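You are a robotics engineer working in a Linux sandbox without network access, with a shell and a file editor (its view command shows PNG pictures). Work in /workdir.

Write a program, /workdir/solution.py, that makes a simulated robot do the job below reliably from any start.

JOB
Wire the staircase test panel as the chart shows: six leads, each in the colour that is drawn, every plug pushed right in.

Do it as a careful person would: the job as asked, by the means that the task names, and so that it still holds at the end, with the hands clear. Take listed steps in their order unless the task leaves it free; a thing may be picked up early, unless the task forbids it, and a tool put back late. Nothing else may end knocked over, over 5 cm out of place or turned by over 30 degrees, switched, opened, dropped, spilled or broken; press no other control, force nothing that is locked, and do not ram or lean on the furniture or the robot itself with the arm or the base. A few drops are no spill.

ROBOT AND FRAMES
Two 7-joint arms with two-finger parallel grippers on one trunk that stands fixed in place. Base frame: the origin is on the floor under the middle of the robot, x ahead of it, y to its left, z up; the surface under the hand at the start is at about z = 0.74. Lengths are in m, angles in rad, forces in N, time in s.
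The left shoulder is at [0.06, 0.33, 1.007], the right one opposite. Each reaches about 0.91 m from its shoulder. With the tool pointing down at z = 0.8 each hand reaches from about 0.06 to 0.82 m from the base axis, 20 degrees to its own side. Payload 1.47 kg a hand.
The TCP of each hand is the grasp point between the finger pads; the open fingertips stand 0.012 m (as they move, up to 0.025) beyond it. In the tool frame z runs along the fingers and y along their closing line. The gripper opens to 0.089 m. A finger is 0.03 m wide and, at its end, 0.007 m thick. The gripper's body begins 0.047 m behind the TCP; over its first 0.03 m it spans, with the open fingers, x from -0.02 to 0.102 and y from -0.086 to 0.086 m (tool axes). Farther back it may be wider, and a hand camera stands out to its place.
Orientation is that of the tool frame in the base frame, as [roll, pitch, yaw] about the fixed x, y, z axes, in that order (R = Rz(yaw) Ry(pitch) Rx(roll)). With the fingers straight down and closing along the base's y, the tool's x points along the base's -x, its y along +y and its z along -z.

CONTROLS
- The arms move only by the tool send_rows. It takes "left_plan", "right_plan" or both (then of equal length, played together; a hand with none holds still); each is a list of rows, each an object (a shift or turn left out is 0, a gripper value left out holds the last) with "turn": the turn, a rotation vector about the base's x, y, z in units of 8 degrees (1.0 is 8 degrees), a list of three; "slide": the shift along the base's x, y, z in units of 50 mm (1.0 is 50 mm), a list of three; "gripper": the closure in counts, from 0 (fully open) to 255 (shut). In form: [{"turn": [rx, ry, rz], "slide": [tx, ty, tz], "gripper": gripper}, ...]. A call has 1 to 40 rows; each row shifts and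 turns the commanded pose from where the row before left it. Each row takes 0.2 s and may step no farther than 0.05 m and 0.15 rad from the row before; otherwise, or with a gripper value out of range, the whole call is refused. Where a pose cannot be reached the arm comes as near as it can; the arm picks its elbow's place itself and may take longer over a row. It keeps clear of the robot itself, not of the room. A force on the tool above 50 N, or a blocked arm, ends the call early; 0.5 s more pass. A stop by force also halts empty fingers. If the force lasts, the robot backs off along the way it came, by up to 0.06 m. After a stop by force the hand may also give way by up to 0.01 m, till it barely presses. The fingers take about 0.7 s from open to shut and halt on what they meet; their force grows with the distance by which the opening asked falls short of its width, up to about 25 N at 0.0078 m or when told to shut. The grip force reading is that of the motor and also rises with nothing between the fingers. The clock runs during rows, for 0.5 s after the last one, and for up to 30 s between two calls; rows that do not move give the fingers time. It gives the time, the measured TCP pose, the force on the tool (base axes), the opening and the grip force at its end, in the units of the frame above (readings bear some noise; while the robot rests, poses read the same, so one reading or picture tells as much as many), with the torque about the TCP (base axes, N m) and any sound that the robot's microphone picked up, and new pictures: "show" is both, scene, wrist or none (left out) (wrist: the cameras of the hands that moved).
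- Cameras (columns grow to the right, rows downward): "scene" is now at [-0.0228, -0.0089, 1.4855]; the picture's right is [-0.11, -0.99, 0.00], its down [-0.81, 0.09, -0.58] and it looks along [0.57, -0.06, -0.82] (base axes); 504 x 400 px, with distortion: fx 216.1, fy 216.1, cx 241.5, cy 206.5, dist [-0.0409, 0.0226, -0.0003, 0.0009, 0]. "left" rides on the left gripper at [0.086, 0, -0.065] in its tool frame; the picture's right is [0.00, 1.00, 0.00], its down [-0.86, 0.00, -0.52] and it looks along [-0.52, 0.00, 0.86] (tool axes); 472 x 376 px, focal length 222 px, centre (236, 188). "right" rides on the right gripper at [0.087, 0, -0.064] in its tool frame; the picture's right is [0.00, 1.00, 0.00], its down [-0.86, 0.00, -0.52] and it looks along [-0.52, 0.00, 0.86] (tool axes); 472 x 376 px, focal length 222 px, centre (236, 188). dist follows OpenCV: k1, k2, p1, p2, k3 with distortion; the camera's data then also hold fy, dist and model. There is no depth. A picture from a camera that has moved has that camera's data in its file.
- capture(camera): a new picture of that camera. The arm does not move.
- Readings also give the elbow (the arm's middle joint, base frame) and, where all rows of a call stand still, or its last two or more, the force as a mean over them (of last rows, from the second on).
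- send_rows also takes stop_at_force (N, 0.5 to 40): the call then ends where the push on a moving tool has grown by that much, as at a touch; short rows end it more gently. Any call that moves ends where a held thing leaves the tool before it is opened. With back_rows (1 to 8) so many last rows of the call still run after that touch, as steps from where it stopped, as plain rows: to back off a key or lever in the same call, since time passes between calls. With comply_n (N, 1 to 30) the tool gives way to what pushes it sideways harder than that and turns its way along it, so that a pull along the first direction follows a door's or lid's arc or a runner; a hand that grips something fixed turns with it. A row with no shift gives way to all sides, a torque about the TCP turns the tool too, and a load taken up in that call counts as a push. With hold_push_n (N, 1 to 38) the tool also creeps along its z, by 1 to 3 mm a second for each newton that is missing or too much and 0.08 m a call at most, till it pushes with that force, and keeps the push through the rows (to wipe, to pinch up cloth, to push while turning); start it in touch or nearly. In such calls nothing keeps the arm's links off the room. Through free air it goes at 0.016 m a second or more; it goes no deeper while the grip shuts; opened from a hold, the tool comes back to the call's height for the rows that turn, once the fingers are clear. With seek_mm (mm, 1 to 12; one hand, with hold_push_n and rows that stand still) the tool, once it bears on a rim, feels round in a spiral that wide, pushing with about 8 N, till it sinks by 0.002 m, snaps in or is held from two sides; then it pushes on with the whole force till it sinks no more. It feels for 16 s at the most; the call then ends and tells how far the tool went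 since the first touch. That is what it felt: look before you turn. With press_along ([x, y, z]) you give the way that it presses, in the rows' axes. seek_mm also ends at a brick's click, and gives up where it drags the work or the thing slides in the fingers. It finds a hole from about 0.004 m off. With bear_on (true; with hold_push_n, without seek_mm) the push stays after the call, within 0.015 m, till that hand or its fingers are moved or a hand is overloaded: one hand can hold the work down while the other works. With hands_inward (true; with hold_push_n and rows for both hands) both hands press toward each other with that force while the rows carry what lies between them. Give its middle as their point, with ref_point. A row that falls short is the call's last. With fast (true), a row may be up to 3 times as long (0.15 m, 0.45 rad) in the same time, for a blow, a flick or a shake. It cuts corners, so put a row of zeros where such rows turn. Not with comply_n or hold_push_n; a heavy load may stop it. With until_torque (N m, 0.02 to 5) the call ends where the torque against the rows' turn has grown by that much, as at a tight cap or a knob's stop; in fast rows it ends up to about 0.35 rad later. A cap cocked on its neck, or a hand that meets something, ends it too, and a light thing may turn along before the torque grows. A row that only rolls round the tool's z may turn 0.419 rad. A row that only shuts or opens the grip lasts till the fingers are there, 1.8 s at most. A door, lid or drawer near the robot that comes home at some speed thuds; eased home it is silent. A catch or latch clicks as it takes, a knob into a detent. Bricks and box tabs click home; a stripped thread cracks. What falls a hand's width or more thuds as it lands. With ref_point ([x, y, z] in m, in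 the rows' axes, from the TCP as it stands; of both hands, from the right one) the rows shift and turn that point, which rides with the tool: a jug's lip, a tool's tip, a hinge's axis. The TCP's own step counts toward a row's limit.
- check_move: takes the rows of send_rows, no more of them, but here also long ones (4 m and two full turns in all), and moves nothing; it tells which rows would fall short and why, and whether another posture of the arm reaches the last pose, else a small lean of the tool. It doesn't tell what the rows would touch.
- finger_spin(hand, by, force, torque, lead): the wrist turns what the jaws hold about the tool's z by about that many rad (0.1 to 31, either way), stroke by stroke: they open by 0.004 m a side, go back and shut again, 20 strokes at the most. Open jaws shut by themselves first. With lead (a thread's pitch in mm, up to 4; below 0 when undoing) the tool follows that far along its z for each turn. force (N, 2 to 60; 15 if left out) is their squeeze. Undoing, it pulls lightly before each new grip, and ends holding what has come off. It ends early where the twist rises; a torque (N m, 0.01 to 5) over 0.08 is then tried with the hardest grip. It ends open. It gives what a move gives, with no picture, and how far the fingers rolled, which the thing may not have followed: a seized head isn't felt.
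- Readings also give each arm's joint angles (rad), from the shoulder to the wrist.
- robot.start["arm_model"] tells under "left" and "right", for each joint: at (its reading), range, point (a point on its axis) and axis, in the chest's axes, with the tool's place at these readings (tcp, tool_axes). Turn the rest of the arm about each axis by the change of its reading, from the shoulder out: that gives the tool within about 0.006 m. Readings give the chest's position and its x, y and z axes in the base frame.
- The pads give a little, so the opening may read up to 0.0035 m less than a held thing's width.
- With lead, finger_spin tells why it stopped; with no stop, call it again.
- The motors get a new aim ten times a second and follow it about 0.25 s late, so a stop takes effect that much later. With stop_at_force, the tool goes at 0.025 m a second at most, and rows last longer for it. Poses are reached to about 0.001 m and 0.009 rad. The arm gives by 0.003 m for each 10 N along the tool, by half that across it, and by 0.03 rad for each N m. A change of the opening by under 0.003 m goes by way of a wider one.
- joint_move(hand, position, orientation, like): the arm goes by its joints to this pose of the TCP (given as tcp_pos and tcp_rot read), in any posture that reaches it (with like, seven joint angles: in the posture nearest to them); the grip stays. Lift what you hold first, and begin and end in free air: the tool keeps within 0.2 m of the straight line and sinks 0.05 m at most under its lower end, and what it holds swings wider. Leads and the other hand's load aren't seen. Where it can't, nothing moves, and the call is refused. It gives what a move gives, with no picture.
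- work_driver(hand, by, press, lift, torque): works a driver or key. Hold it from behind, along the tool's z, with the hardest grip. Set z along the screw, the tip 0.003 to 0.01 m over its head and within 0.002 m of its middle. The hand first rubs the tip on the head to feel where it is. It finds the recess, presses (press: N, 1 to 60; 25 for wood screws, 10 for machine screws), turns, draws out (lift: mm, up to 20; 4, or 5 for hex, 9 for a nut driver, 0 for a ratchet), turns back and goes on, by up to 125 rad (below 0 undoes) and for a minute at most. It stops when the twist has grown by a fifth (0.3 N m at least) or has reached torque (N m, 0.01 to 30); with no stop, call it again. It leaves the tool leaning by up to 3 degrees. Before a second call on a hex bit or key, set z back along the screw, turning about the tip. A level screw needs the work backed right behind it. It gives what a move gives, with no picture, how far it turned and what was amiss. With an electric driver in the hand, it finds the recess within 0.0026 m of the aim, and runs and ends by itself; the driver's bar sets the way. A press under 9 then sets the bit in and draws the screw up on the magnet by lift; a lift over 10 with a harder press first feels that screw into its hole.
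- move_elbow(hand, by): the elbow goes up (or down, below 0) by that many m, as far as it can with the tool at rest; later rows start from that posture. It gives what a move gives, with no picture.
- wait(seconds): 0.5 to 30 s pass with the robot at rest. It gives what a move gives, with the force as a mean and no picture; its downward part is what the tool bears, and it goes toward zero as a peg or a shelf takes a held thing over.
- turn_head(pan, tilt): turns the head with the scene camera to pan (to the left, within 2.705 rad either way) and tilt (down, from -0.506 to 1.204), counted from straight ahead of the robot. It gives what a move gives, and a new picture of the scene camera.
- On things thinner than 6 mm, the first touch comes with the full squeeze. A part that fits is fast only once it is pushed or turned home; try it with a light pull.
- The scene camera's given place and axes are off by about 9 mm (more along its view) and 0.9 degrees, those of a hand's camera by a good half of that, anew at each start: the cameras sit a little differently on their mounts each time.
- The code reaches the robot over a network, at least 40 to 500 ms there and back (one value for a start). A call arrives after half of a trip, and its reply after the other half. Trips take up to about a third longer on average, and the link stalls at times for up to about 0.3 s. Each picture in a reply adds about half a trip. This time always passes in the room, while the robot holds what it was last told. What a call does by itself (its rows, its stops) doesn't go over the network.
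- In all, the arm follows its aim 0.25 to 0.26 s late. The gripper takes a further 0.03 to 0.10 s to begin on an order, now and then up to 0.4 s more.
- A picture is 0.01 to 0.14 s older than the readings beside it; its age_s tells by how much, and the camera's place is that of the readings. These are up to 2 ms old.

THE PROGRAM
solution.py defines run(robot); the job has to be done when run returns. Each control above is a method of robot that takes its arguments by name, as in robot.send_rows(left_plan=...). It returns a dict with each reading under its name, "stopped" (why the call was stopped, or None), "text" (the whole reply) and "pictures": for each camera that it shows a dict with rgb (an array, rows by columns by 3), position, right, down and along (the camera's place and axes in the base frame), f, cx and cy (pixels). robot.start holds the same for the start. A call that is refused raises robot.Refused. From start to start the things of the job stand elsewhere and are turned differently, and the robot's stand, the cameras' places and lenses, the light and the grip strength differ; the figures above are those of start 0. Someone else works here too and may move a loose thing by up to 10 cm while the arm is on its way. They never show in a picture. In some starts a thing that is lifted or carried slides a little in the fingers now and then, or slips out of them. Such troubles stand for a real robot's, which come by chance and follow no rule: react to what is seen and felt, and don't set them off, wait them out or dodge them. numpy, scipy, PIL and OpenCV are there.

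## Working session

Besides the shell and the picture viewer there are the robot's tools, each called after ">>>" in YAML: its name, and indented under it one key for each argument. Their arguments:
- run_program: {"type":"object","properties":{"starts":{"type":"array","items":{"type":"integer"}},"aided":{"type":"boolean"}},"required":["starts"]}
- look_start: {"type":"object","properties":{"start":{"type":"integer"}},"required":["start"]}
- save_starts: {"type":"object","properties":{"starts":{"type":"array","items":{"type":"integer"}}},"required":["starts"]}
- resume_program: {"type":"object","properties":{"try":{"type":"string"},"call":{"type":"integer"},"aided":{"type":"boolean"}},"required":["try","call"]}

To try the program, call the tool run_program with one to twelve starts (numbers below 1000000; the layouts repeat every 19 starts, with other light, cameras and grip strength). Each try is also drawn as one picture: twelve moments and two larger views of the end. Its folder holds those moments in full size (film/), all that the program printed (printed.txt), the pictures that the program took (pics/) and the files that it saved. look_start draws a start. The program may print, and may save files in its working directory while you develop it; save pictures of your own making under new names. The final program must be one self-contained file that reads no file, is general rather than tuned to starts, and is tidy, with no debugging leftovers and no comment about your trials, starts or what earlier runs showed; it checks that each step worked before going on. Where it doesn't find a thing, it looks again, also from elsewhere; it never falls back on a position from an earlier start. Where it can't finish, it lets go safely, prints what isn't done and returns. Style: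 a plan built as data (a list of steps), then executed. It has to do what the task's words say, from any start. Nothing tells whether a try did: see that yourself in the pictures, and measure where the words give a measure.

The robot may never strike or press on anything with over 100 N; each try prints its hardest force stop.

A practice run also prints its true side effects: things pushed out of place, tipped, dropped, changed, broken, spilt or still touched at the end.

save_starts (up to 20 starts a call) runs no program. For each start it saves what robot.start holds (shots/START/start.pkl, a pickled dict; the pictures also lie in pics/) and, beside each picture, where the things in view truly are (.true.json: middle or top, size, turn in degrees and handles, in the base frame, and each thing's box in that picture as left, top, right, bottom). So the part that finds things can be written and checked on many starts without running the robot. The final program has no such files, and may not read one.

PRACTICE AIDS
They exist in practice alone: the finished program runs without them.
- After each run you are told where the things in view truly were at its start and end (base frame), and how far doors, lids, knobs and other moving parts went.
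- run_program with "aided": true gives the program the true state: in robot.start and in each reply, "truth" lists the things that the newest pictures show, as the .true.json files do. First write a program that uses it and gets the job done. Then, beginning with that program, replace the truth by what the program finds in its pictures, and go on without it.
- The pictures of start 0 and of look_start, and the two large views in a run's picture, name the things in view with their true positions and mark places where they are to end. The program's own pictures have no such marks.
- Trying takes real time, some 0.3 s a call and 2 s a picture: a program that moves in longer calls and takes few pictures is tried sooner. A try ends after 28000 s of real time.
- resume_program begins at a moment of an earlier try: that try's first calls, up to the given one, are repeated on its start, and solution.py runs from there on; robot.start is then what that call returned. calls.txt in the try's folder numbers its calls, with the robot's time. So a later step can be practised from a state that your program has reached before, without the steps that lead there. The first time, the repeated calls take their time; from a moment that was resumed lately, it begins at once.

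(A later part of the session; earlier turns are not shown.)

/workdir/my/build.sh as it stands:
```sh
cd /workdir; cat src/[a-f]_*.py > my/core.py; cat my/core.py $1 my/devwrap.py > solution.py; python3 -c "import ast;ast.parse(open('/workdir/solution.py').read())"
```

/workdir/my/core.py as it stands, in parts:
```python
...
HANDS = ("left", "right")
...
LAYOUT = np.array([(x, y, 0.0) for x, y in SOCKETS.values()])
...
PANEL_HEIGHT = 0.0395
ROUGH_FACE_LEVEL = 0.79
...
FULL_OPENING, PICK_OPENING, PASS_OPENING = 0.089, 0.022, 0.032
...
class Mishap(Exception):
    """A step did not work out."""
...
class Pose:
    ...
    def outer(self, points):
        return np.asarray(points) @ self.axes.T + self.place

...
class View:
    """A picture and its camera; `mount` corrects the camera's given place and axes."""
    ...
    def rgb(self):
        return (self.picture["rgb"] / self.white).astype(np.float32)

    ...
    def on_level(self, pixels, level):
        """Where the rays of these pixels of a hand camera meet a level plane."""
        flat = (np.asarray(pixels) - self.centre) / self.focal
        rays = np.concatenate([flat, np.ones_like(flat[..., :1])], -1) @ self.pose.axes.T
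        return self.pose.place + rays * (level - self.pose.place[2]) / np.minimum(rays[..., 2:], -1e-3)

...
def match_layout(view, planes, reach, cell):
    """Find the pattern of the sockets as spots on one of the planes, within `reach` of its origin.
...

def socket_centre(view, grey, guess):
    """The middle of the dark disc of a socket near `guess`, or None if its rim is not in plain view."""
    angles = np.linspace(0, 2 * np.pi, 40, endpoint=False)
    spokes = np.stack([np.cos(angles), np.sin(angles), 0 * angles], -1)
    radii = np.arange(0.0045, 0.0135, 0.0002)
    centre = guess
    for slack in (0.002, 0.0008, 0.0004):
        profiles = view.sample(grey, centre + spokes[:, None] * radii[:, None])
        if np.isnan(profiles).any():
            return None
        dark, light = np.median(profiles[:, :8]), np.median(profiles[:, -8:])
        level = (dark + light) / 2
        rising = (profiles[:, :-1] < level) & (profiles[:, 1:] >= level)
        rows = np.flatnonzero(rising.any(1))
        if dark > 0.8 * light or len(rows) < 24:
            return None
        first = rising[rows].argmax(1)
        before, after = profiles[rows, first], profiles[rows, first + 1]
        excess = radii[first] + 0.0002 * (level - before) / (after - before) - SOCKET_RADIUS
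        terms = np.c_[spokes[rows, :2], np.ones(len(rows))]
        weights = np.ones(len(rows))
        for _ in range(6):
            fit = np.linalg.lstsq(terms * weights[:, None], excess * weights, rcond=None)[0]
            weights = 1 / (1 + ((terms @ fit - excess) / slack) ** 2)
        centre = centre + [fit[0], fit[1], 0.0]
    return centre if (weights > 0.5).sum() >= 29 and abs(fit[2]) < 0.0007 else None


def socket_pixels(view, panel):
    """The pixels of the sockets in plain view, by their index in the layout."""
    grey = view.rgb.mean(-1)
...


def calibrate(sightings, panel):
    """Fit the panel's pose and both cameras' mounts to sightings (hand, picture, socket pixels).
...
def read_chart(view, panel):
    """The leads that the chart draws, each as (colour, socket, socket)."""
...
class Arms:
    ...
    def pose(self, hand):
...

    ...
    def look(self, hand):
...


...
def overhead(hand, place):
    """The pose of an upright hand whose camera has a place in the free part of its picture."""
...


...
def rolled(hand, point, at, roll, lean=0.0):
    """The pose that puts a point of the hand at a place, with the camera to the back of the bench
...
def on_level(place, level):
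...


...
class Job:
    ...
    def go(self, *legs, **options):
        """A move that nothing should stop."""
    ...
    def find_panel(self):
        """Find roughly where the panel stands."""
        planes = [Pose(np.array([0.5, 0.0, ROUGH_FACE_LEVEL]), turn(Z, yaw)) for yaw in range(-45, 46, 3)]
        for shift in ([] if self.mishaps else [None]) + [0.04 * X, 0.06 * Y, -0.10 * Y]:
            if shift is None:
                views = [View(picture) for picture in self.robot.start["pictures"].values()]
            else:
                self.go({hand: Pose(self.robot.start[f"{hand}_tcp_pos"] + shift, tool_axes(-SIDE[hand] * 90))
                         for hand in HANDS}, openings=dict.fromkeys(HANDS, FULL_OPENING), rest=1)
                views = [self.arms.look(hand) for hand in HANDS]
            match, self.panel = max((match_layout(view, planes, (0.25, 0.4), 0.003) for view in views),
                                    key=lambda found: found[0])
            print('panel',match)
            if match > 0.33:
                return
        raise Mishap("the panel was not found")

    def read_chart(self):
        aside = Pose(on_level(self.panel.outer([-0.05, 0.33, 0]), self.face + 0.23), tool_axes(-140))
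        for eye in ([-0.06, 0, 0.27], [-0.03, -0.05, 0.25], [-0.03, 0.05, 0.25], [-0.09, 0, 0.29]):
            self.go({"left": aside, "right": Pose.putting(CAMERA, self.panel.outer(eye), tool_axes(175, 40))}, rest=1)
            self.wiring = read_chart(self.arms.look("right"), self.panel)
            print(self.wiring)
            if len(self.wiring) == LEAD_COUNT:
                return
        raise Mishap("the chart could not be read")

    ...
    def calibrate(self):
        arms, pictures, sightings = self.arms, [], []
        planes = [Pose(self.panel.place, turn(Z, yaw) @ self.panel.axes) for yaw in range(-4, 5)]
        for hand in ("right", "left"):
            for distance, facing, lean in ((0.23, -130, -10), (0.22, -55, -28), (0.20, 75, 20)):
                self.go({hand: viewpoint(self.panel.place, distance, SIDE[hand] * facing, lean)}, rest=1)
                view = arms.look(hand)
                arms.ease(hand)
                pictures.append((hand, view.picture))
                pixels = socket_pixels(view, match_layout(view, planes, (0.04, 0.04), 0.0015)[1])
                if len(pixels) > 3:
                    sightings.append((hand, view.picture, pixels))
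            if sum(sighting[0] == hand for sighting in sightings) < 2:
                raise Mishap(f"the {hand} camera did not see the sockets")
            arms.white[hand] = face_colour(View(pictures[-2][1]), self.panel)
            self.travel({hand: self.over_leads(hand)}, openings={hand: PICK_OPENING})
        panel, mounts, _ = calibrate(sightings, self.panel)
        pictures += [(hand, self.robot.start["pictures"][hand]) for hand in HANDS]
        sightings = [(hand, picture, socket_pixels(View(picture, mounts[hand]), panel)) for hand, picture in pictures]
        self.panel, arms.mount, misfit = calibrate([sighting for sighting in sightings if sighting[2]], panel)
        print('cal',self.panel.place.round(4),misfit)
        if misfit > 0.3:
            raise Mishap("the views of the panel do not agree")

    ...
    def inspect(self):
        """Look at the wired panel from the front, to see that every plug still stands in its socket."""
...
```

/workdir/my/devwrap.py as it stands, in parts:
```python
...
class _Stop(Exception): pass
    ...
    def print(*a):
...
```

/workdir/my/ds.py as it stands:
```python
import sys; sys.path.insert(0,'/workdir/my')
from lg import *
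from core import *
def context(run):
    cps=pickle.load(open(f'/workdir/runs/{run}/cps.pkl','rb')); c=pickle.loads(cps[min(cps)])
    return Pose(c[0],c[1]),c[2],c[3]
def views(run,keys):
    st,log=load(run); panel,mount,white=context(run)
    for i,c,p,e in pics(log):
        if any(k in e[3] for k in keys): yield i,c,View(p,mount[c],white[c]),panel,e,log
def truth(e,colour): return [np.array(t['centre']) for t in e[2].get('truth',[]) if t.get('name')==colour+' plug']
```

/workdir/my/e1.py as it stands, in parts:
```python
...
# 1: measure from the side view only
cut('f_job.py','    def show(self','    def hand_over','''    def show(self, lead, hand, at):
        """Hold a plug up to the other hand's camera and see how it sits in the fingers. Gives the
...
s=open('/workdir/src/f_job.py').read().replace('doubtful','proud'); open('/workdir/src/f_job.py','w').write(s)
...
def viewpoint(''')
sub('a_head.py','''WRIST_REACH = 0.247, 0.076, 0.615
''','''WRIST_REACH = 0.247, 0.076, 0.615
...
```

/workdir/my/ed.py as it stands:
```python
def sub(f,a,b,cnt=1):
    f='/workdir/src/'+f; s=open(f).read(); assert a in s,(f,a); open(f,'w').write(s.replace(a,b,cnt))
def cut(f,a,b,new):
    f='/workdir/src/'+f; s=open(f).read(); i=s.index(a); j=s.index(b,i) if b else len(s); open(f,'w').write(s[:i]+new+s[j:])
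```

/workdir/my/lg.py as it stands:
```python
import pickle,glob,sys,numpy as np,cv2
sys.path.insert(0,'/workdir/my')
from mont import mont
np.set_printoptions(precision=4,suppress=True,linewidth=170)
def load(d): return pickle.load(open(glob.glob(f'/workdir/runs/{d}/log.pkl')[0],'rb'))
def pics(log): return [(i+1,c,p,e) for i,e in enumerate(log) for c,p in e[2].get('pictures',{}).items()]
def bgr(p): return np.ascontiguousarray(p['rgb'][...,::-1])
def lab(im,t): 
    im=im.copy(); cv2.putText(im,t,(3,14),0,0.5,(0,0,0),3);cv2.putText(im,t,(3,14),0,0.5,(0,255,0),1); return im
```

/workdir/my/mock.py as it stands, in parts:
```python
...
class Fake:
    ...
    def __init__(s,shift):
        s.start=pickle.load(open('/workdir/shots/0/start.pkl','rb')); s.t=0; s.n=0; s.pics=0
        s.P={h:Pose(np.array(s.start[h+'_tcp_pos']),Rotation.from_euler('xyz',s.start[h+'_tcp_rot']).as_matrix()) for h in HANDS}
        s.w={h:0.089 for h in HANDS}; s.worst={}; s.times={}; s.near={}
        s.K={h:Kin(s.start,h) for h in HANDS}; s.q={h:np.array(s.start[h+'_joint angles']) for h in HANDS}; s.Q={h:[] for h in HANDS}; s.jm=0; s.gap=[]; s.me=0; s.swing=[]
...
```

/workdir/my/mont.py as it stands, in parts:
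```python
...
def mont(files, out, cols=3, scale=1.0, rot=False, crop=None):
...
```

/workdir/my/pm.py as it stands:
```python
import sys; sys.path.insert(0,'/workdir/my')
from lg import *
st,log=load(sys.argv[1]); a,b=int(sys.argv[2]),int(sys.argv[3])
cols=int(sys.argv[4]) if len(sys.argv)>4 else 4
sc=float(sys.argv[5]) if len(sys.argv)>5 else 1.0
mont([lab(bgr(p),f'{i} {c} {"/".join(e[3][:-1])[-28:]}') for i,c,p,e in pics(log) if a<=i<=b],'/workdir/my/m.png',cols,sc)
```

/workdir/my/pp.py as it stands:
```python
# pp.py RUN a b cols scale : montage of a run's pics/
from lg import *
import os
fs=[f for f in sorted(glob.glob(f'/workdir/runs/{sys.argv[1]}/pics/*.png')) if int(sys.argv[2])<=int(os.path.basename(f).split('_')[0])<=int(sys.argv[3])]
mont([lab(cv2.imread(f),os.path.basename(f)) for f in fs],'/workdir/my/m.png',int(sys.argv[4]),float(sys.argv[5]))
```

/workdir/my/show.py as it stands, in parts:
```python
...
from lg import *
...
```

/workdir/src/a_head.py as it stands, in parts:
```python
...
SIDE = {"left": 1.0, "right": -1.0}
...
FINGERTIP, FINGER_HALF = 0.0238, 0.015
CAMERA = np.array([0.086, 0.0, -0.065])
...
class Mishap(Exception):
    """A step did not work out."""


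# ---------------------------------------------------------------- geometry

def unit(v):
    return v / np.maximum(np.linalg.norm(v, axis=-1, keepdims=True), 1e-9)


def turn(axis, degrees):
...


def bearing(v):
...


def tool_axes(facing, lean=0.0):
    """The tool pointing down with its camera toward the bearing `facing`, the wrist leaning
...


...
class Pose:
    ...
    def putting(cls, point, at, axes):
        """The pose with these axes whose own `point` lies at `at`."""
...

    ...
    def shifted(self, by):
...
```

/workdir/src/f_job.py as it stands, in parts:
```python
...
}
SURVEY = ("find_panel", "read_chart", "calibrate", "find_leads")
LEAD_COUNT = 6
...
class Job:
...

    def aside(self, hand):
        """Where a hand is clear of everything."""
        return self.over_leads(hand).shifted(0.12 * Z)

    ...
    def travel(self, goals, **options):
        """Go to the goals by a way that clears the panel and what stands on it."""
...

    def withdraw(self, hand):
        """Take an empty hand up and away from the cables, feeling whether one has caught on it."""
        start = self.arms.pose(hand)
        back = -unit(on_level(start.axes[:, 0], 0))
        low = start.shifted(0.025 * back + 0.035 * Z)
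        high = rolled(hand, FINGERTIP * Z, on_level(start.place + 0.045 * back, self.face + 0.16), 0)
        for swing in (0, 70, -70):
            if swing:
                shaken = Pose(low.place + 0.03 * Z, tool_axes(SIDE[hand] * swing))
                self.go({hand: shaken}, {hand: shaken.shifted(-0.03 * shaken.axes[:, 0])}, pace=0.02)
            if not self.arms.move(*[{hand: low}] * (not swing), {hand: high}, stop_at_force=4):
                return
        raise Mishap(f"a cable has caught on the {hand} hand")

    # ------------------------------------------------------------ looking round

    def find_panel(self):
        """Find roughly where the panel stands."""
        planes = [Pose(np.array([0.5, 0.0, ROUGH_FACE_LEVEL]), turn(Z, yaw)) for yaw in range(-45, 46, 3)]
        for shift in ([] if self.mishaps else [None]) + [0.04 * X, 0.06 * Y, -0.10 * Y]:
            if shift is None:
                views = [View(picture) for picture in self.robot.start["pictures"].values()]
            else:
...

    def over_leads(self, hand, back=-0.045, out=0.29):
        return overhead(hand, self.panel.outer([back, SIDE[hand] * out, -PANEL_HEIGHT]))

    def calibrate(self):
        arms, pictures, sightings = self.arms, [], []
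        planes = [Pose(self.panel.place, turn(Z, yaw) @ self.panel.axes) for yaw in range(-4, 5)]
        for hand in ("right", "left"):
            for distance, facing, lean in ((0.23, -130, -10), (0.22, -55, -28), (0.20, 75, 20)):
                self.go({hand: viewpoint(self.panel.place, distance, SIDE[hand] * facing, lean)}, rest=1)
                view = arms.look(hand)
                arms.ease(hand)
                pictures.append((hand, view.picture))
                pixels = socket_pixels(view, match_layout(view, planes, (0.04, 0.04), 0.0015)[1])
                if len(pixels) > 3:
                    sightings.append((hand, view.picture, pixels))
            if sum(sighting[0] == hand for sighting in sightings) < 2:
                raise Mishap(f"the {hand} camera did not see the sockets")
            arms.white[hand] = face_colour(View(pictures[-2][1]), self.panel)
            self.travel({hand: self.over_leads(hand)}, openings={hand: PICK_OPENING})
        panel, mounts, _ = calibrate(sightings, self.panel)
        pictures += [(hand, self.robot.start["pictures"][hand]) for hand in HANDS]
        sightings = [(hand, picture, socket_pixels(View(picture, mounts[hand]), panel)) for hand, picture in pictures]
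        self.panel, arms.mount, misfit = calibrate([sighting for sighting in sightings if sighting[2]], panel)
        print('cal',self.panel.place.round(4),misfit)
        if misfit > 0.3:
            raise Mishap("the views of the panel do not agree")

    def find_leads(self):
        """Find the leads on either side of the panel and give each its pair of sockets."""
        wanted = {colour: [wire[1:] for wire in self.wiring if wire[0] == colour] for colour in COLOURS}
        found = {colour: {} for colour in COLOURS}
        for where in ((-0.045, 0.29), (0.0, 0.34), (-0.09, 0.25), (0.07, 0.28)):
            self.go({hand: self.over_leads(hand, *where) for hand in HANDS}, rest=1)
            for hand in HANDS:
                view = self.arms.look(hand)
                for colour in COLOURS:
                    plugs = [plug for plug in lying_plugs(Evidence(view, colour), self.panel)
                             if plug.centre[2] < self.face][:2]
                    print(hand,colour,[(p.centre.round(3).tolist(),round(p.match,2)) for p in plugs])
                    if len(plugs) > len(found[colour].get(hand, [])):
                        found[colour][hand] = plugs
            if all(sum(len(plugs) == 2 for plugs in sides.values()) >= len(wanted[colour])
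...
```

>>> resume_program:
  try: "018_start314159"
  call: 201
  aided: true

```text
start 314159: the program ran to its end; ended at 389 s after 9 calls; force stops 0; side effects: red lead is still touched; picture: runs/019_start314159/film.png
truly, at the start (base frame, m): red test lead middle [0.538, 0.3, 0.754]; red plug middle [0.393, 0.314, 0.758], turned -90.0 degrees; red plug middle [0.448, 0.28, 0.758], turned -90.0 degrees; red test lead middle [0.539, -0.34, 0.754]; red plug middle [0.394, -0.326, 0.758], turned -90.0 degrees; red plug middle [0.449, -0.36, 0.758], turned -90.0 degrees; yellow test lead middle [0.538, 0.168, 0.754]; yellow plug middle [0.393, 0.182, 0.758], turned -90.0 degrees; yellow plug middle [0.448, 0.148, 0.758], turned -90.0 degrees; yellow test lead middle [0.538, -0.404, 0.754]; yellow plug middle [0.394, -0.39, 0.758], turned -90.0 degrees; yellow plug middle [0.449, -0.424, 0.758], turned -90.0 degrees; blue test lead middle [0.538, 0.234, 0.754]; blue plug middle [0.393, 0.248, 0.758], turned -90.0 degrees; blue plug middle [0.448, 0.214, 0.758], turned -90.0 degrees; black test lead middle [0.539, -0.274, 0.754]
truly, at the end (base frame, m): red test lead middle [0.557, 0.024, 0.842]; red plug middle [0.462, 0.0, 0.804], turned -136.0 degrees; red plug middle [0.512, 0.035, 0.803], turned -90.0 degrees; red test lead middle [0.499, 0.084, 0.92]; red plug middle [0.512, 0.085, 0.804], turned -90.0 degrees; red plug middle [0.447, 0.085, 0.804], turned 1.0 degrees; yellow test lead middle [0.577, -0.121, 0.828]; yellow plug middle [0.512, -0.045, 0.803], turned -152.0 degrees; yellow test lead middle [0.531, -0.121, 0.843]; yellow plug middle [0.462, -0.045, 0.804], turned -90.0 degrees; blue test lead middle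 [0.538, 0.234, 0.754]; blue plug middle [0.393, 0.248, 0.758], turned -90.0 degrees; blue plug middle [0.448, 0.214, 0.758], turned -90.0 degrees; black test lead middle [0.539, -0.274, 0.754]; black plug middle [0.394, -0.26, 0.758], turned -90.0 degrees; black plug middle [0.449, -0.294, 0.758], turned -90.0 degrees
real 21 cpu 1 began 19:56:16
```

```bash
cd /workdir/my && python show.py 019_start314159 && python pm.py 019_start314159 1 9 2 1.15
```

```text
1 move r[0.453,-0.071,1.002] F[0,0,0] w27.4  
2 cap left []
3 cap right []
4 move l[0.424,0.084,0.868] F[0,0,0] w22.0  
5 cap left []
6 cap right []
7 move l[0.414,0.084,0.91] F[0,-1,-2] w22.0 stopped in row 2 (left hand): the force  
8 cap left []
9 cap right []
```

View /workdir/my/m.png

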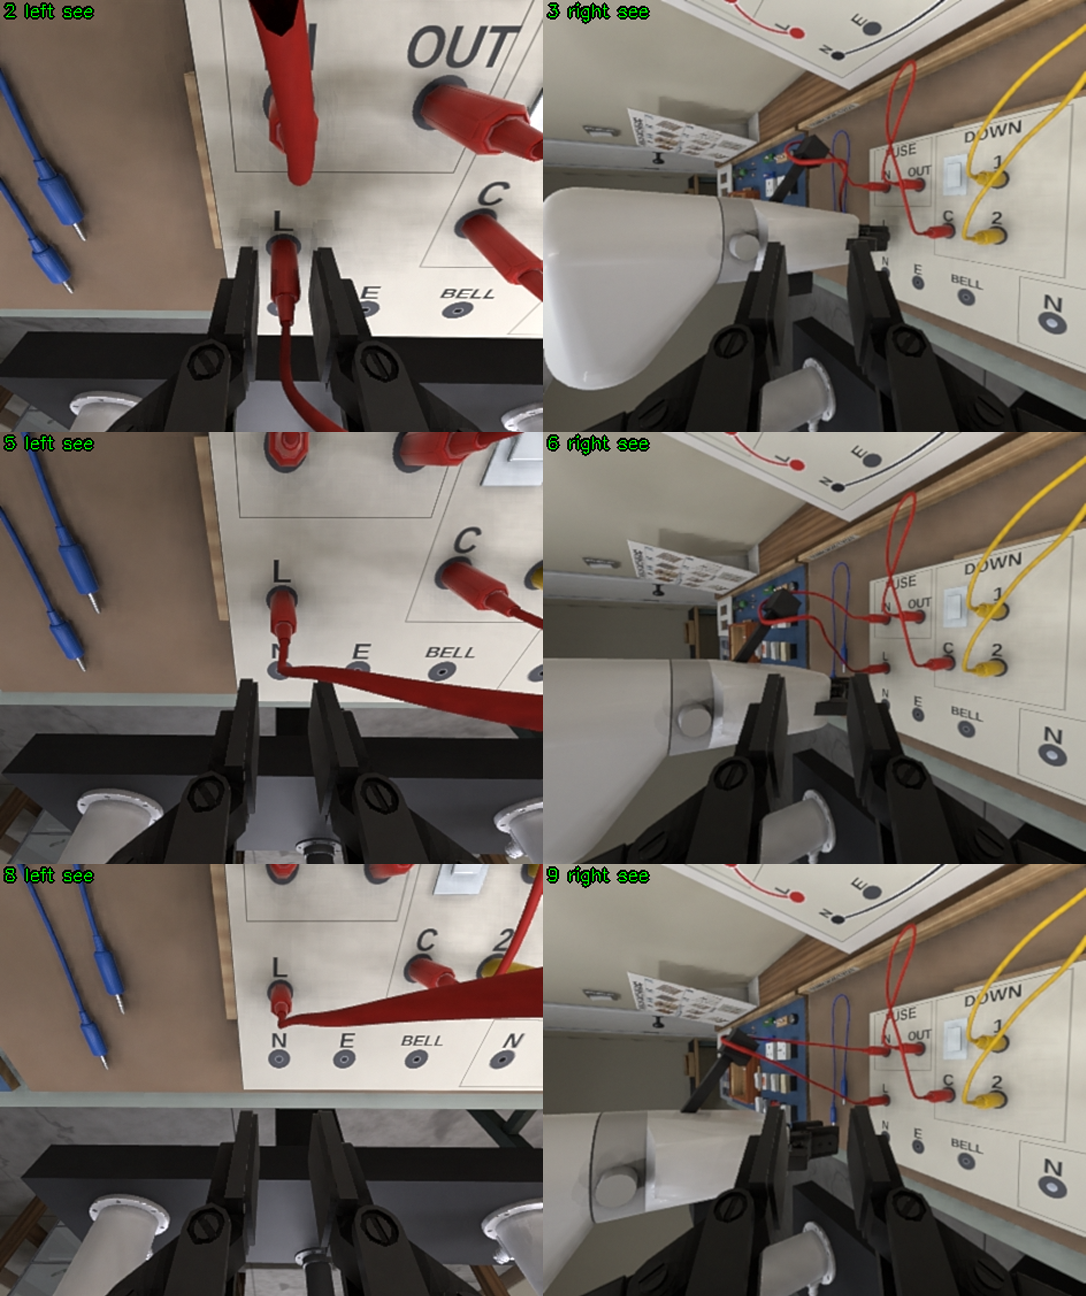

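```bash
cd /workdir/my && python - <<'E'
from ed import *
sub('a_head.py','''    """A step did not work out."""
''','''    """A step did not work out."""


class Standstill(Exception):
    """The work cannot go on without doing harm."""
''')
cut('f_job.py','    def withdraw(self','    # ------------------------------------------------------------ looking round','''    def withdraw(self, hand):
        """Take an empty hand up and away from the cables, feeling whether one has caught on it.
        A loop that hangs over the camera slides off when the hand bows and draws back."""
        arms, start = self.arms, self.arms.pose(hand)
        facing, back = bearing(start.axes[:, 0]), -unit(on_level(start.axes[:, 0], 0))
        low = start.shifted(0.025 * back + 0.035 * Z)
        high = rolled(hand, FINGERTIP * Z, on_level(start.place + 0.045 * back, self.face + 0.16), 0)
        if not arms.move({hand: low}, {hand: high}, stop_at_force=4):
            return
        for swing, lean in ((0, 45), (40, 55), (-25, 55)):
            print('CAUGHT', hand, swing)
            bowed = Pose.putting(CAMERA, on_level(start.place + 0.05 * back, self.face + 0.13),
                                 tool_axes(facing + SIDE[hand] * swing, lean))
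            arms.move({hand: arms.aim[hand].shifted(-0.02 * Z)}, stop_at_force=8)
            if not arms.move({hand: bowed}, {hand: bowed.shifted(0.12 * Z)}, stop_at_force=4):
                return
        raise Standstill(f"a cable has caught on the {hand} hand")

''')
E
cd .. && cat > my/extra.py <<'E'

def run(robot):
    j=Job(robot); a=j.arms; j.panel=Pose(np.array([0.467,-0.055,0.7915]),np.eye(3)); s=a.pose('left')
    a.move({'right':Pose.putting(CAMERA,s.place+[0.05,-0.27,0.22],turn(X,62)@tool_axes(0,-18))},rest=1)
    mv=a.move
    def move(*legs,**k):
        for leg in legs:
            r=mv(leg,**k); a.look('right')
            if r: return r
    a.move=move
    j.withdraw('left')
E
sh my/build.sh /workdir/my/extra.py
```

```text
(no output)
```

>>> resume_program:
  try: "018_start314159"
  call: 201
  aided: true

```text
start 314159: the program ran to its end; ended at 402 s after 11 calls; force stops 0; side effects: none; picture: runs/020_start314159/film.png
truly, at the start (base frame, m): red test lead middle [0.538, 0.3, 0.754]; red plug middle [0.393, 0.314, 0.758], turned -90.0 degrees; red plug middle [0.448, 0.28, 0.758], turned -90.0 degrees; red test lead middle [0.539, -0.34, 0.754]; red plug middle [0.394, -0.326, 0.758], turned -90.0 degrees; red plug middle [0.449, -0.36, 0.758], turned -90.0 degrees; yellow test lead middle [0.538, 0.168, 0.754]; yellow plug middle [0.393, 0.182, 0.758], turned -90.0 degrees; yellow plug middle [0.448, 0.148, 0.758], turned -90.0 degrees; yellow test lead middle [0.538, -0.404, 0.754]; yellow plug middle [0.394, -0.39, 0.758], turned -90.0 degrees; yellow plug middle [0.449, -0.424, 0.758], turned -90.0 degrees; blue test lead middle [0.538, 0.234, 0.754]; blue plug middle [0.393, 0.248, 0.758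], turned -90.0 degrees; blue plug middle [0.448, 0.214, 0.758], turned -90.0 degrees; black test lead middle [0.539, -0.274, 0.754]
truly, at the end (base frame, m): red test lead middle [0.557, 0.024, 0.841]; red plug middle [0.462, 0.0, 0.804], turned -136.0 degrees; red plug middle [0.512, 0.035, 0.803], turned -90.0 degrees; red test lead middle [0.518, 0.038, 0.876]; red plug middle [0.512, 0.085, 0.804], turned -90.0 degrees; red plug middle [0.447, 0.085, 0.804], turned 1.0 degrees; yellow test lead middle [0.577, -0.121, 0.828]; yellow plug middle [0.512, -0.045, 0.803], turned -152.0 degrees; yellow test lead middle [0.531, -0.121, 0.843]; yellow plug middle [0.462, -0.045, 0.804], turned -90.0 degrees; blue test lead middle [0.538, 0.234, 0.754]; blue plug middle [0.393, 0.248, 0.758], turned -90.0 degrees; blue plug middle [0.448, 0.214, 0.758], turned -90.0 degrees; black test lead middle [0.539, -0.274, 0.754]; black plug middle [0.394, -0.26, 0.758], turned -90.0 degrees; black plug middle [0.449, -0.294, 0.758], turned -90.0 degrees
real 38 cpu 1 began 20:02:45
```

```bash
cd /workdir/my && python show.py 020_start314159 | grep -v cap; python pm.py 020_start314159 4 30 2 1.0
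```

```text
1 move r[0.436,-0.107,1.012] F[0,0,0] w27.4  
2 withdraw/move/move l[0.424,0.085,0.867] F[0,-1,-1] w22.0  
4 withdraw/move/move l[0.415,0.084,0.91] F[-1,0,-3] w22.0 stopped in row 2 (left hand): the force  
6 withdraw/move/move l[0.416,0.083,0.891] F[0,0,-1] w22.0  
8 withdraw/move/move l[0.293,0.086,0.938] F[0,0,0] w22.0  
10 withdraw/move/move l[0.292,0.086,1.057] F[0,0,0] w22.0  
```

View /workdir/my/m.png

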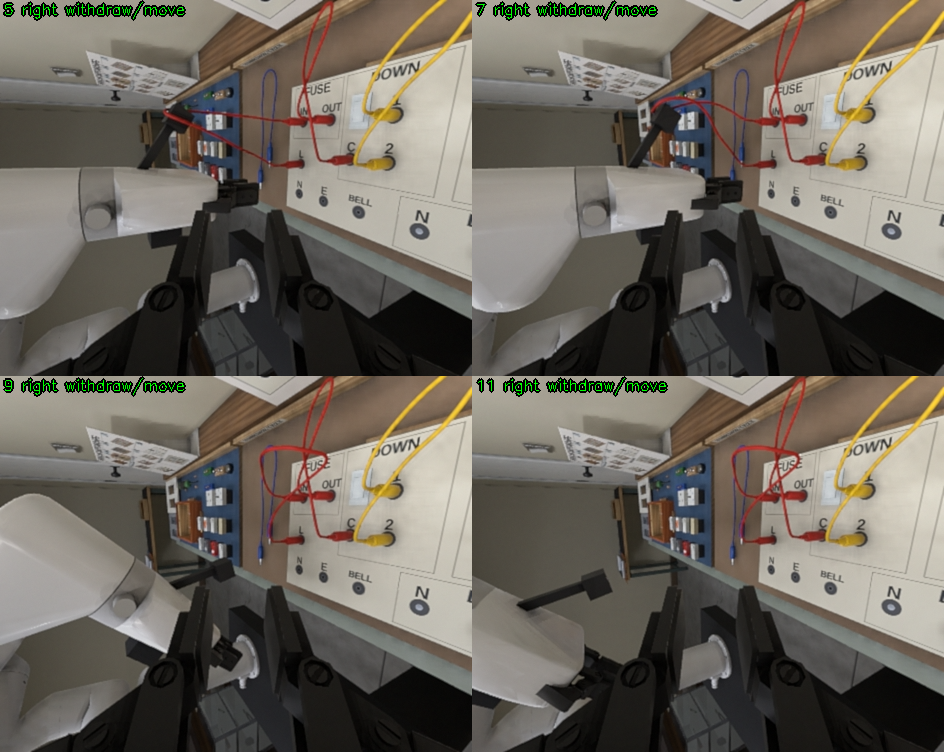

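```bash
cd /workdir/my && export OMP_NUM_THREADS=1 OPENBLAS_NUM_THREADS=1 && python pp.py 018_start12345 2 13 2 1.0 && cat > pl.py <<'E'
from ds import *
import json,os
def pic(f):
    p=json.load(open(f[:-3]+'json')); p['rgb']=np.ascontiguousarray(cv2.imread(f)[...,::-1]); return p
def files(run): return sorted(glob.glob(f'/workdir/runs/{run}/pics/*.png'),key=lambda f:int(os.path.basename(f).split('_')[0]))
E
cat > t22.py <<'E'
from pl import *
import inspect,core
src=inspect.getsource(socket_centre).replace('return centre if','return (int((weights>0.5).sum()),round(fit[2]*1e3,2),round(float(dark/light),2)) if 1 or').replace('def socket_centre','def sc'); exec(src)
for f in files('018_start12345')[4:7]:
    v=View(pic(f)); planes=[Pose(np.array([0.517,-0.055,0.79]),turn(Z,y)) for y in range(-4,5)]
    m,p=match_layout(v,planes,(0.04,0.04),0.0015); print(round(m,2),str([sc(v,v.rgb.mean(-1),g) for g in p.outer(LAYOUT)]).replace('np.float64','').replace(' ',''))
E
python t22.py
```

```text
0.26 [None,(40,(1.01),0.43),(5,(0.89),0.59),None,None,None,(40,(1.02),0.41),None,None,None,None,None,None,None]
0.26 [None,(40,(0.99),0.43),None,None,None,None,(40,(1.02),0.43),None,(40,(1.05),0.42),None,None,None,None,None]
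0.19 [(17,(-1.55),0.66),None,None,(30,(1.16),0.34),None,None,None,None,None,None,None,None,None,(22,(-2.4),0.72)]
```

View /workdir/my/m.png

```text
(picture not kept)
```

```bash
cd /workdir/my && export OMP_NUM_THREADS=1 OPENBLAS_NUM_THREADS=1 && for r in 12345 271828; do for f in 000_right 000_left 005_right; do cat ../runs/018_start$r/pics/$f.json | tr -d ' \n'; echo; done; done; cat > t23.py <<'E'
from pl import *
for run in ('018_start12345','018_start271828'):
  for f in files(run)[:7]:
    if 'scene' in f or '002' in f: continue
    v=View(pic(f)); o=[]
    for z in np.arange(0.76,0.835,0.01):
        m,p=match_layout(v,[Pose(np.array([0.517,-0.055,z]),turn(Z,y)) for y in range(-4,5,2)],(0.05,0.05),0.002); o.append(round(m,2))
    print(f[-13:],v.picture['rgb'].shape,o)
E
timeout 300 python t23.py
```

```text
{"position":[0.479,-0.2835,1.0748],"right":[0.0002,1.0,0.0008],"down":[0.8556,-0.0005,0.5177],"along":[0.5177,0.0006,-0.8556],"f":221.7,"cx":236.0,"cy":188.0,"age_s":0.09}
{"position":[0.2778,0.1435,1.1577],"right":[-0.0007,1.0,0.0005],"down":[0.8561,0.0004,0.5169],"along":[0.5169,0.0008,-0.8561],"f":221.7,"cx":236.0,"cy":188.0,"age_s":0.078}
{"position":[0.4646,0.0122,1.0048],"right":[0.7662,0.6427,-0.0012],"down":[0.6008,-0.7156,0.3564],"along":[0.2282,-0.2737,-0.9344],"f":221.7,"cx":236.0,"cy":188.0,"age_s":0.1}
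{"position":[0.2678,-0.1667,1.168],"right":[0.0021,1.0,-0.0],"down":[0.8556,-0.0018,0.5177],"along":[0.5177,-0.0011,-0.8556],"f":221.7,"cx":236.0,"cy":188.0,"age_s":0.119}
{"position":[0.3442,0.1684,1.0841],"right":[0.0018,1.0,0.0003],"down":[0.8557,-0.0018,0.5174],"along":[0.5174,-0.0007,-0.8557],"f":221.7,"cx":236.0,"cy":188.0,"age_s":0.119}
{"position":[0.4667,0.0039,1.0043],"right":[0.7692,0.6389,0.0034],"down":[0.595,-0.7182,0.3606],"along":[0.2328,-0.2754,-0.9328],"f":221.7,"cx":236.0,"cy":188.0,"age_s":0.125}
/000_left.png (376, 472, 3) [0.3, 0.44, 0.54, 0.57, 0.55, 0.44, 0.32, 0.23]
000_right.png (376, 472, 3) [0.18, 0.16, 0.19, 0.24, 0.27, 0.27, 0.25, 0.18]
005_right.png (376, 472, 3) [0.17, 0.2, 0.2, 0.26, 0.43, 0.5, 0.4, 0.21]
009_right.png (376, 472, 3) [0.19, 0.22, 0.2, 0.26, 0.42, 0.5, 0.42, 0.25]
013_right.png (376, 472, 3) [0.15, 0.16, 0.15, 0.18, 0.38, 0.45, 0.21, 0.19]
/000_left.png (376, 472, 3) [0.23, 0.24, 0.37, 0.45, 0.48, 0.43, 0.32, 0.22]
000_right.png (376, 472, 3) [0.34, 0.47, 0.55, 0.58, 0.55, 0.44, 0.32, 0.24]
005_right.png (376, 472, 3) [0.24, 0.3, 0.46, 0.51, 0.42, 0.23, 0.18, 0.17]
007_right.png (376, 472, 3) [0.21, 0.28, 0.45, 0.5, 0.42, 0.27, 0.2, 0.21]
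010_right.png (376, 472, 3) [0.18, 0.2, 0.28, 0.53, 0.34, 0.22, 0.23, 0.21]
```

```bash
cd /workdir/my && export OMP_NUM_THREADS=1 OPENBLAS_NUM_THREADS=1 && python - <<'E'
from ed import *
sub('b_panel.py','''def socket_centre(''','''def apparent_panel(view, rough):
    """The pose that the panel seems to have in the view of a camera that is not yet calibrated."""
    panel = rough
    for rises, yaws, reach, cell in ((np.linspace(-0.04, 0.04, 11), (-3, 0, 3), 0.07, 0.003),
                                     (np.linspace(-0.004, 0.004, 5), range(-2, 3), 0.015, 0.0015)):
        planes = [Pose(panel.place + rise * Z, turn(Z, yaw) @ panel.axes) for rise in rises for yaw in yaws]
        panel = match_layout(view, planes, (reach, reach), cell)[1]
    return panel


def socket_centre(''')
sub('f_job.py','''        planes = [Pose(self.panel.place, turn(Z, yaw) @ self.panel.axes) for yaw in range(-4, 5)]
''','')
sub('f_job.py','match_layout(view, planes, (0.04, 0.04), 0.0015)[1]','apparent_panel(view, self.panel)')
cut('f_job.py','        planes = [Pose(np.array([0.5','    def read_chart(self','''        planes = [Pose(np.array([0.5, 0.0, ROUGH_FACE_LEVEL + rise]), turn(Z, yaw))
                  for rise in (-0.018, 0, 0.018) for yaw in range(-45, 46, 3)]
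        for eye in ([] if self.mishaps else [None]) + [(0.45, 0.0), (0.35, 0.08), (0.55, -0.08)]:
            if eye is None:
                views = [View(picture) for picture in self.robot.start["pictures"].values()]
            else:
                self.go({hand: Pose(on_level(eye, ROUGH_FACE_LEVEL + 0.28) + SIDE[hand] * 0.17 * Y,
                                    tool_axes(-SIDE[hand] * 175)) for hand in HANDS},
                        openings=dict.fromkeys(HANDS, FULL_OPENING), rest=1)
                views = [self.arms.look(hand) for hand in HANDS]
            match, panel = max((match_layout(view, planes, (0.25, 0.4), 0.003) for view in views),
                               key=lambda found: found[0])
            print('panel',match)
            if match > 0.35:
                self.panel = Pose(on_level(panel.place, ROUGH_FACE_LEVEL), panel.axes)
                return
        raise Mishap("the panel was not found")

''')
E
cd .. && sh my/build.sh && cd my && cat > t24.py <<'E'
from pl import *
import core as C,time
C.print=lambda *a:0
st0=pickle.load(open('/workdir/shots/0/start.pkl','rb'))
class R:
    class Refused(Exception): pass
def trial(run,err):
    fs=files(run); rng=np.random.default_rng(hash(run)%1000+int(err*10))
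    E={h:np.r_[rng.normal(size=3)*[4e-3,4e-3,8e-3],rng.normal(size=3)*0.009]*err for h in (*HANDS,'scene')}
    def P(f):
        p=pic(f); v=View(p,E[f.split('_')[-1][:-4]]); p.update(position=v.pose.place,right=v.pose.axes[:,0],down=v.pose.axes[:,1],along=v.pose.axes[:,2]); return p
    r=R(); r.start=dict(st0,pictures={f.split('_')[-1][:-4]:P(f) for f in fs[:3]}); q=[P(f) for f in fs[3:10]]
    r.capture=lambda camera:{'pictures':{camera:q.pop(0)}}
    j=Job(r); j.go=j.travel=j.arms.ease=lambda *a,**k:0
    t=time.process_time()
    try: j.find_panel(); p0=j.panel.place; j.read_chart(); j.calibrate()
    except (Mishap,IndexError) as e: return 'FAIL '+repr(e)
    return f"{((p0-j.panel.place)*1e3).round().astype(int)} {(j.panel.place*1e3).round(1)} {[(j.arms.mount[h][:3]*1e3).round().astype(int).tolist() for h in HANDS]} {time.process_time()-t:.0f}s"
for d in sorted(glob.glob('/workdir/runs/018_*')):
    run=d.split('/')[-1]
    if run.endswith('12345'):
        print(run,[len(socket_pixels(v,apparent_panel(v,Pose(np.array([0.517,-0.055,0.79]),np.eye(3))))) for v in map(lambda f:View(pic(f)),files(run)[4:7])]); continue
    print(run[9:],*[' '.join(trial(run,e).split())+' |' for e in (0,2)],flush=True)
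E
timeout 570 python t24.py
```

```text
1001 [12 -5 -1] [466.8 -54.5 791.2] [[-4, 0, 3], [-6, 0, -4]] 7s | FAIL Mishap('the chart could not be read') |
018_start12345 [12, 14, 11]
23456 [-13 -9 -1] [566.7 -54.4 791.4] [[0, -3, 3], [7, 4, 11]] 7s | [-34 -12 -1] [566.7 -54.4 791.4] [[4, -10, 3], [10, 15, 33]] 7s |
2502 [ 3 6 -1] [467.2 -54.1 791.5] [[-2, 6, -6], [-4, -1, -1]] 7s | [-18 -6 -1] [467.2 -54.1 791.5] [[-4, 6, 2], [0, 17, 8]] 7s |
271828 [ 4 -5 -1] [516.8 -54.8 790.9] [[1, -3, 10], [3, 1, -2]] 7s | FAIL Mishap('the chart could not be read') |
314159 [-6 1 -2] [467.4 -54.6 792. ] [[-5, 2, 10], [-1, 4, 4]] 7s | [18 4 -2] [467.4 -54.6 792. ] [[5, 6, 14], [-4, 4, -14]] 7s |
34567 [ 2 -1 -1] [ 416.9 -104.4 791.3] [[-7, 11, 4], [2, 0, -3]] 7s | [-29 -1 -1] [ 416.9 -104.4 791.3] [[3, 13, -19], [5, 6, -1]] 7s |
4003 [-6 -3 -1] [467. -54.4 791.2] [[1, -2, 6], [2, 3, 5]] 7s | [-15 9 -1] [467. -54.4 791.2] [[5, -5, 12], [0, 8, 5]] 7s |
45678 [ 8 3 -2] [567.3 -54.3 791.7] [[0, 5, -3], [-6, -2, -4]] 7s | [-1 -6 -2] [567.3 -54.3 791.7] [[7, 21, 4], [-3, 2, -1]] 7s |
56789 [-2 -2 -2] [517.2 -54.5 791.6] [[0, -5, 5], [-4, 0, -4]] 8s | [ 1 4 -2] [517.2 -54.5 791.6] [[0, 0, 2], [-8, 2, 0]] 7s |
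67890 [ 6 -8 -1] [466.9 -54.8 791.4] [[0, 2, -4], [-6, 5, 2]] 7s | [-9 -8 -1] [466.9 -54.8 791.4] [[10, -14, -15], [-8, 2, 9]] 7s |
7777 [11 -6 -1] [ 417.1 -104.9 791.5] [[-5, 6, -7], [-1, -4, 0]] 7s | [ 8 -36 -1] [ 417.1 -104.9 791.5] [[15, 1, 25], [-1, -6, 19]] 7s |
```

```bash
cd /workdir/my && export OMP_NUM_THREADS=1 OPENBLAS_NUM_THREADS=1 && python - <<'E'
from ed import *
sub('f_job.py','SURVEY = ("find_panel", "read_chart", "calibrate", "find_leads")','SURVEY = ("find_panel", "calibrate", "read_chart", "find_leads")')
cut('f_job.py','    def read_chart(self','    def calibrate(self','')
sub('f_job.py','''    def aside(self, hand):''','''    def over_leads(self, hand, back=-0.045, out=0.29):
        return overhead(hand, self.panel.outer([back, SIDE[hand] * out, -PANEL_HEIGHT]))

    def aside(self, hand):''')
sub('f_job.py','''        arms, pictures, sightings = self.arms, [], []
''','''        """Look at the sockets from three sides with each hand, to place the panel and the cameras exactly."""
        arms, pictures, sightings = self.arms, [], []
        self.go({"left": Pose(self.panel.outer([-0.05, 0.33, 0.23]), tool_axes(-140))})
''')
cut('f_job.py','        self.panel, arms.mount, misfit = ','    def find_leads','''        panel, mounts, misfit = calibrate([sighting for sighting in sightings if sighting[2]], panel)
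        print('cal',panel.place.round(4),misfit)
        if misfit > 0.3:
            raise Mishap("the views of the panel do not agree")
        self.panel, arms.mount = panel, mounts

    def read_chart(self):
        for eye in ([-0.06, 0, 0.27], [-0.03, -0.05, 0.25], [-0.03, 0.05, 0.25], [-0.09, 0, 0.29]):
            self.go({"right": Pose.putting(CAMERA, self.panel.outer(eye), tool_axes(175, 40))}, rest=1)
            self.wiring = read_chart(self.arms.look("right"), self.panel)
            print(self.wiring)
            if len(self.wiring) == LEAD_COUNT:
                return
        raise Mishap("the chart could not be read")

''')
sub('f_job.py','''            self.go({hand: self.over_leads(hand, *where) for hand in HANDS}, rest=1)
''','''            self.travel({hand: self.over_leads(hand, *where) for hand in HANDS})
''')
E
for r in 4003 23456 45678 56789 67890; do echo == $r; awk 'NR>1 && $2-t>8.5 {printf "%s:%.0f(+%.0f) ", $1, $2, $2-t} {t=$2}' ../runs/018_start$r/calls.txt; echo; done
```

```text
== 4003
60:126(+11) 146:305(+12) 174:365(+12) 
== 23456
194:378(+11) 223:444(+17) 278:550(+12) 294:585(+11) 
== 45678
91:191(+15) 
== 56789
71:150(+11) 304:619(+10) 
== 67890
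50:104(+10) 141:286(+11) 291:578(+9) 
```

```bash
cd /workdir/my && export OMP_NUM_THREADS=1 OPENBLAS_NUM_THREADS=1 && cat > t25.py <<'E'
from pl import *
ims=[]
for run,a,b in (('4003',6+8*3,10+8*3),('45678',6+8*3,10+8*3),('23456',6+8*4,10+8*4)):
    fs=files('018_start'+run)[12:]
    ims+=[lab(cv2.imread(f)[:300],run+' '+os.path.basename(f)) for f in fs[a:b]]
fs=files('018_start56789')[12:]; print([os.path.basename(f)[:5] for f in fs[32:]])
mont(ims,'m.png',4,0.8)
for r in ('67890','2502','1001'):
    L=[l.split() for l in open(f'/workdir/runs/018_start{r}/calls.txt')]
    if r=='67890':
        t=0;o=''
        for l in L:
            o+=f'[{l[0]}] ' if l[3]=='capture' else f'{float(l[1])-t:.1f}{"J" if l[3]!="send_rows" else ""} '; t=float(l[1])
        print(o)
E
python t25.py
```

```text
['252_r', '258_l', '267_r', '274_r', '282_r', '284_l', '293_l', '300_r', '302_l', '310_l', '320_l', '326_r', '335_l', '343_l', '345_r', '354_r', '363_l', '365_r', '374_l', '375_r']
3.4 [2] 3.0 [4] 3.8J 3.0 [7] 4.5J 4.3 [10] 0.9J 3.8 1.9J 2.4 [15] 3.0 [17] 4.4 [19] 3.9 1.4 [22] [23] 6.2 [25] 2.6 1.8 1.2 3.0 1.9J [31] 3.9 1.4 0.9 1.2 1.1 1.0 3.7 [39] 3.1 2.0 1.0 4.2 1.6 [45] 1.9 [47] 1.1 0.8 10.1 1.0 6.9 1.6 [54] 3.2 1.4 1.3 1.2 1.0 3.5 2.0J [62] 1.9 [64] 1.2 4.8 1.1 6.8 3.1 [70] 2.5 0.8 2.0 1.0 2.3 1.4J [77] 3.5 1.6 1.2 1.0 1.1 3.6 [84] 3.6 1.6 1.2 4.6 2.4 [90] 1.8 [92] 1.3 1.6 0.8 6.0 1.1 6.8 1.6 [100] 3.1 1.5 1.2 1.1 1.0 3.4 [107] 1.8 [109] 1.1 0.9 4.8 1.1 6.8 3.2 1.9J [117] 2.1 2.1 1.0 2.4 [122] 3.2 1.5 0.8 1.2 1.0 1.1 3.6 [130] 3.2 2.0 1.4 4.2 2.4 [136] 2.5 [138] 1.1 0.9 10.9 1.6 6.8 2.4 [145] 3.2 1.5 1.0 1.0 1.2 3.4 [152] 2.6 [154] 1.1 0.8 7.8 1.0 6.9 2.9 [161] 2.1 2.1 1.2 2.4 [166] 3.2 2.1 0.9 1.2 1.1 1.0 3.6 [174] 2.7 2.0 1.2 4.8 2.4 [180] 2.0 [182] 1.2 3.7 1.0 6.9 1.6 [188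] 3.4 1.5 1.0 1.1 1.0 3.4 [195] 2.0 [197] 1.2 4.7 1.1 6.8 2.3 [203] 3.1 0.9 1.6 1.2 3.0 [209] 3.2 1.5 1.3 1.0 1.2 4.4 [216] 3.5 0.8 2.0 1.0 3.4 1.7 [223] 2.6 [225] 1.1 0.9 0.8 4.6 1.0 6.9 2.4 [233] 3.3 1.4 1.3 1.0 1.0 3.5 [240] 1.8 [242] 1.2 0.8 0.8 4.9 1.0 6.8 2.8 [250] 1.9 2.0 1.0 2.4 [255] 3.2 1.4 0.9 1.0 1.0 1.1 3.6 [263] 3.4 0.8 1.7 1.0 5.0 2.4 [270] 1.8 [272] 1.3 0.8 0.9 5.0 1.1 6.8 1.7 [280] 3.1 1.5 1.2 1.1 1.2 3.4 [287] 2.0 [289] 1.2 9.0 1.0 6.8 2.0 6.1 [296] [297] 1.7 5.4 
```

View /workdir/my/m.png

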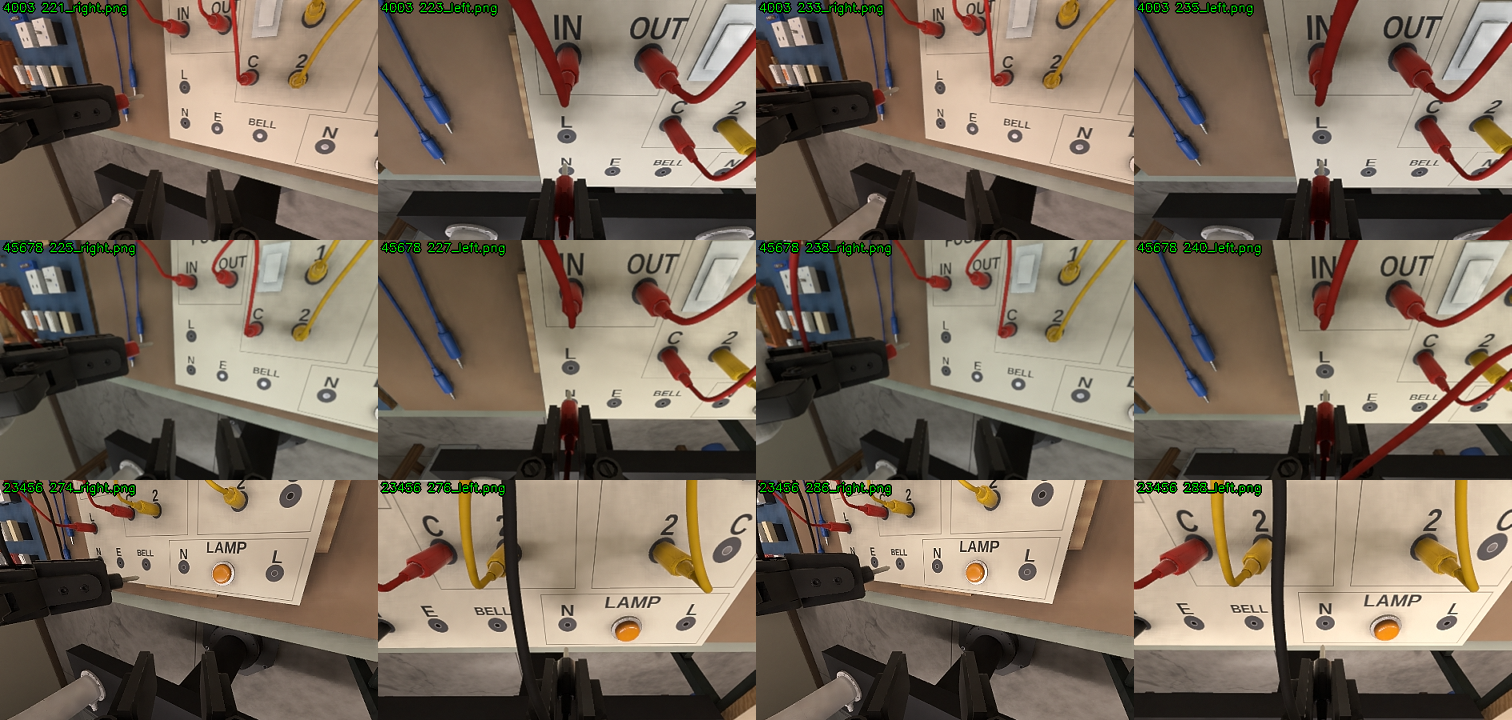

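```bash
cd /workdir && cat my/src_bak5/[a-f]_*.py my/devwrap.py > solution.py
```

```text
(no output)
```

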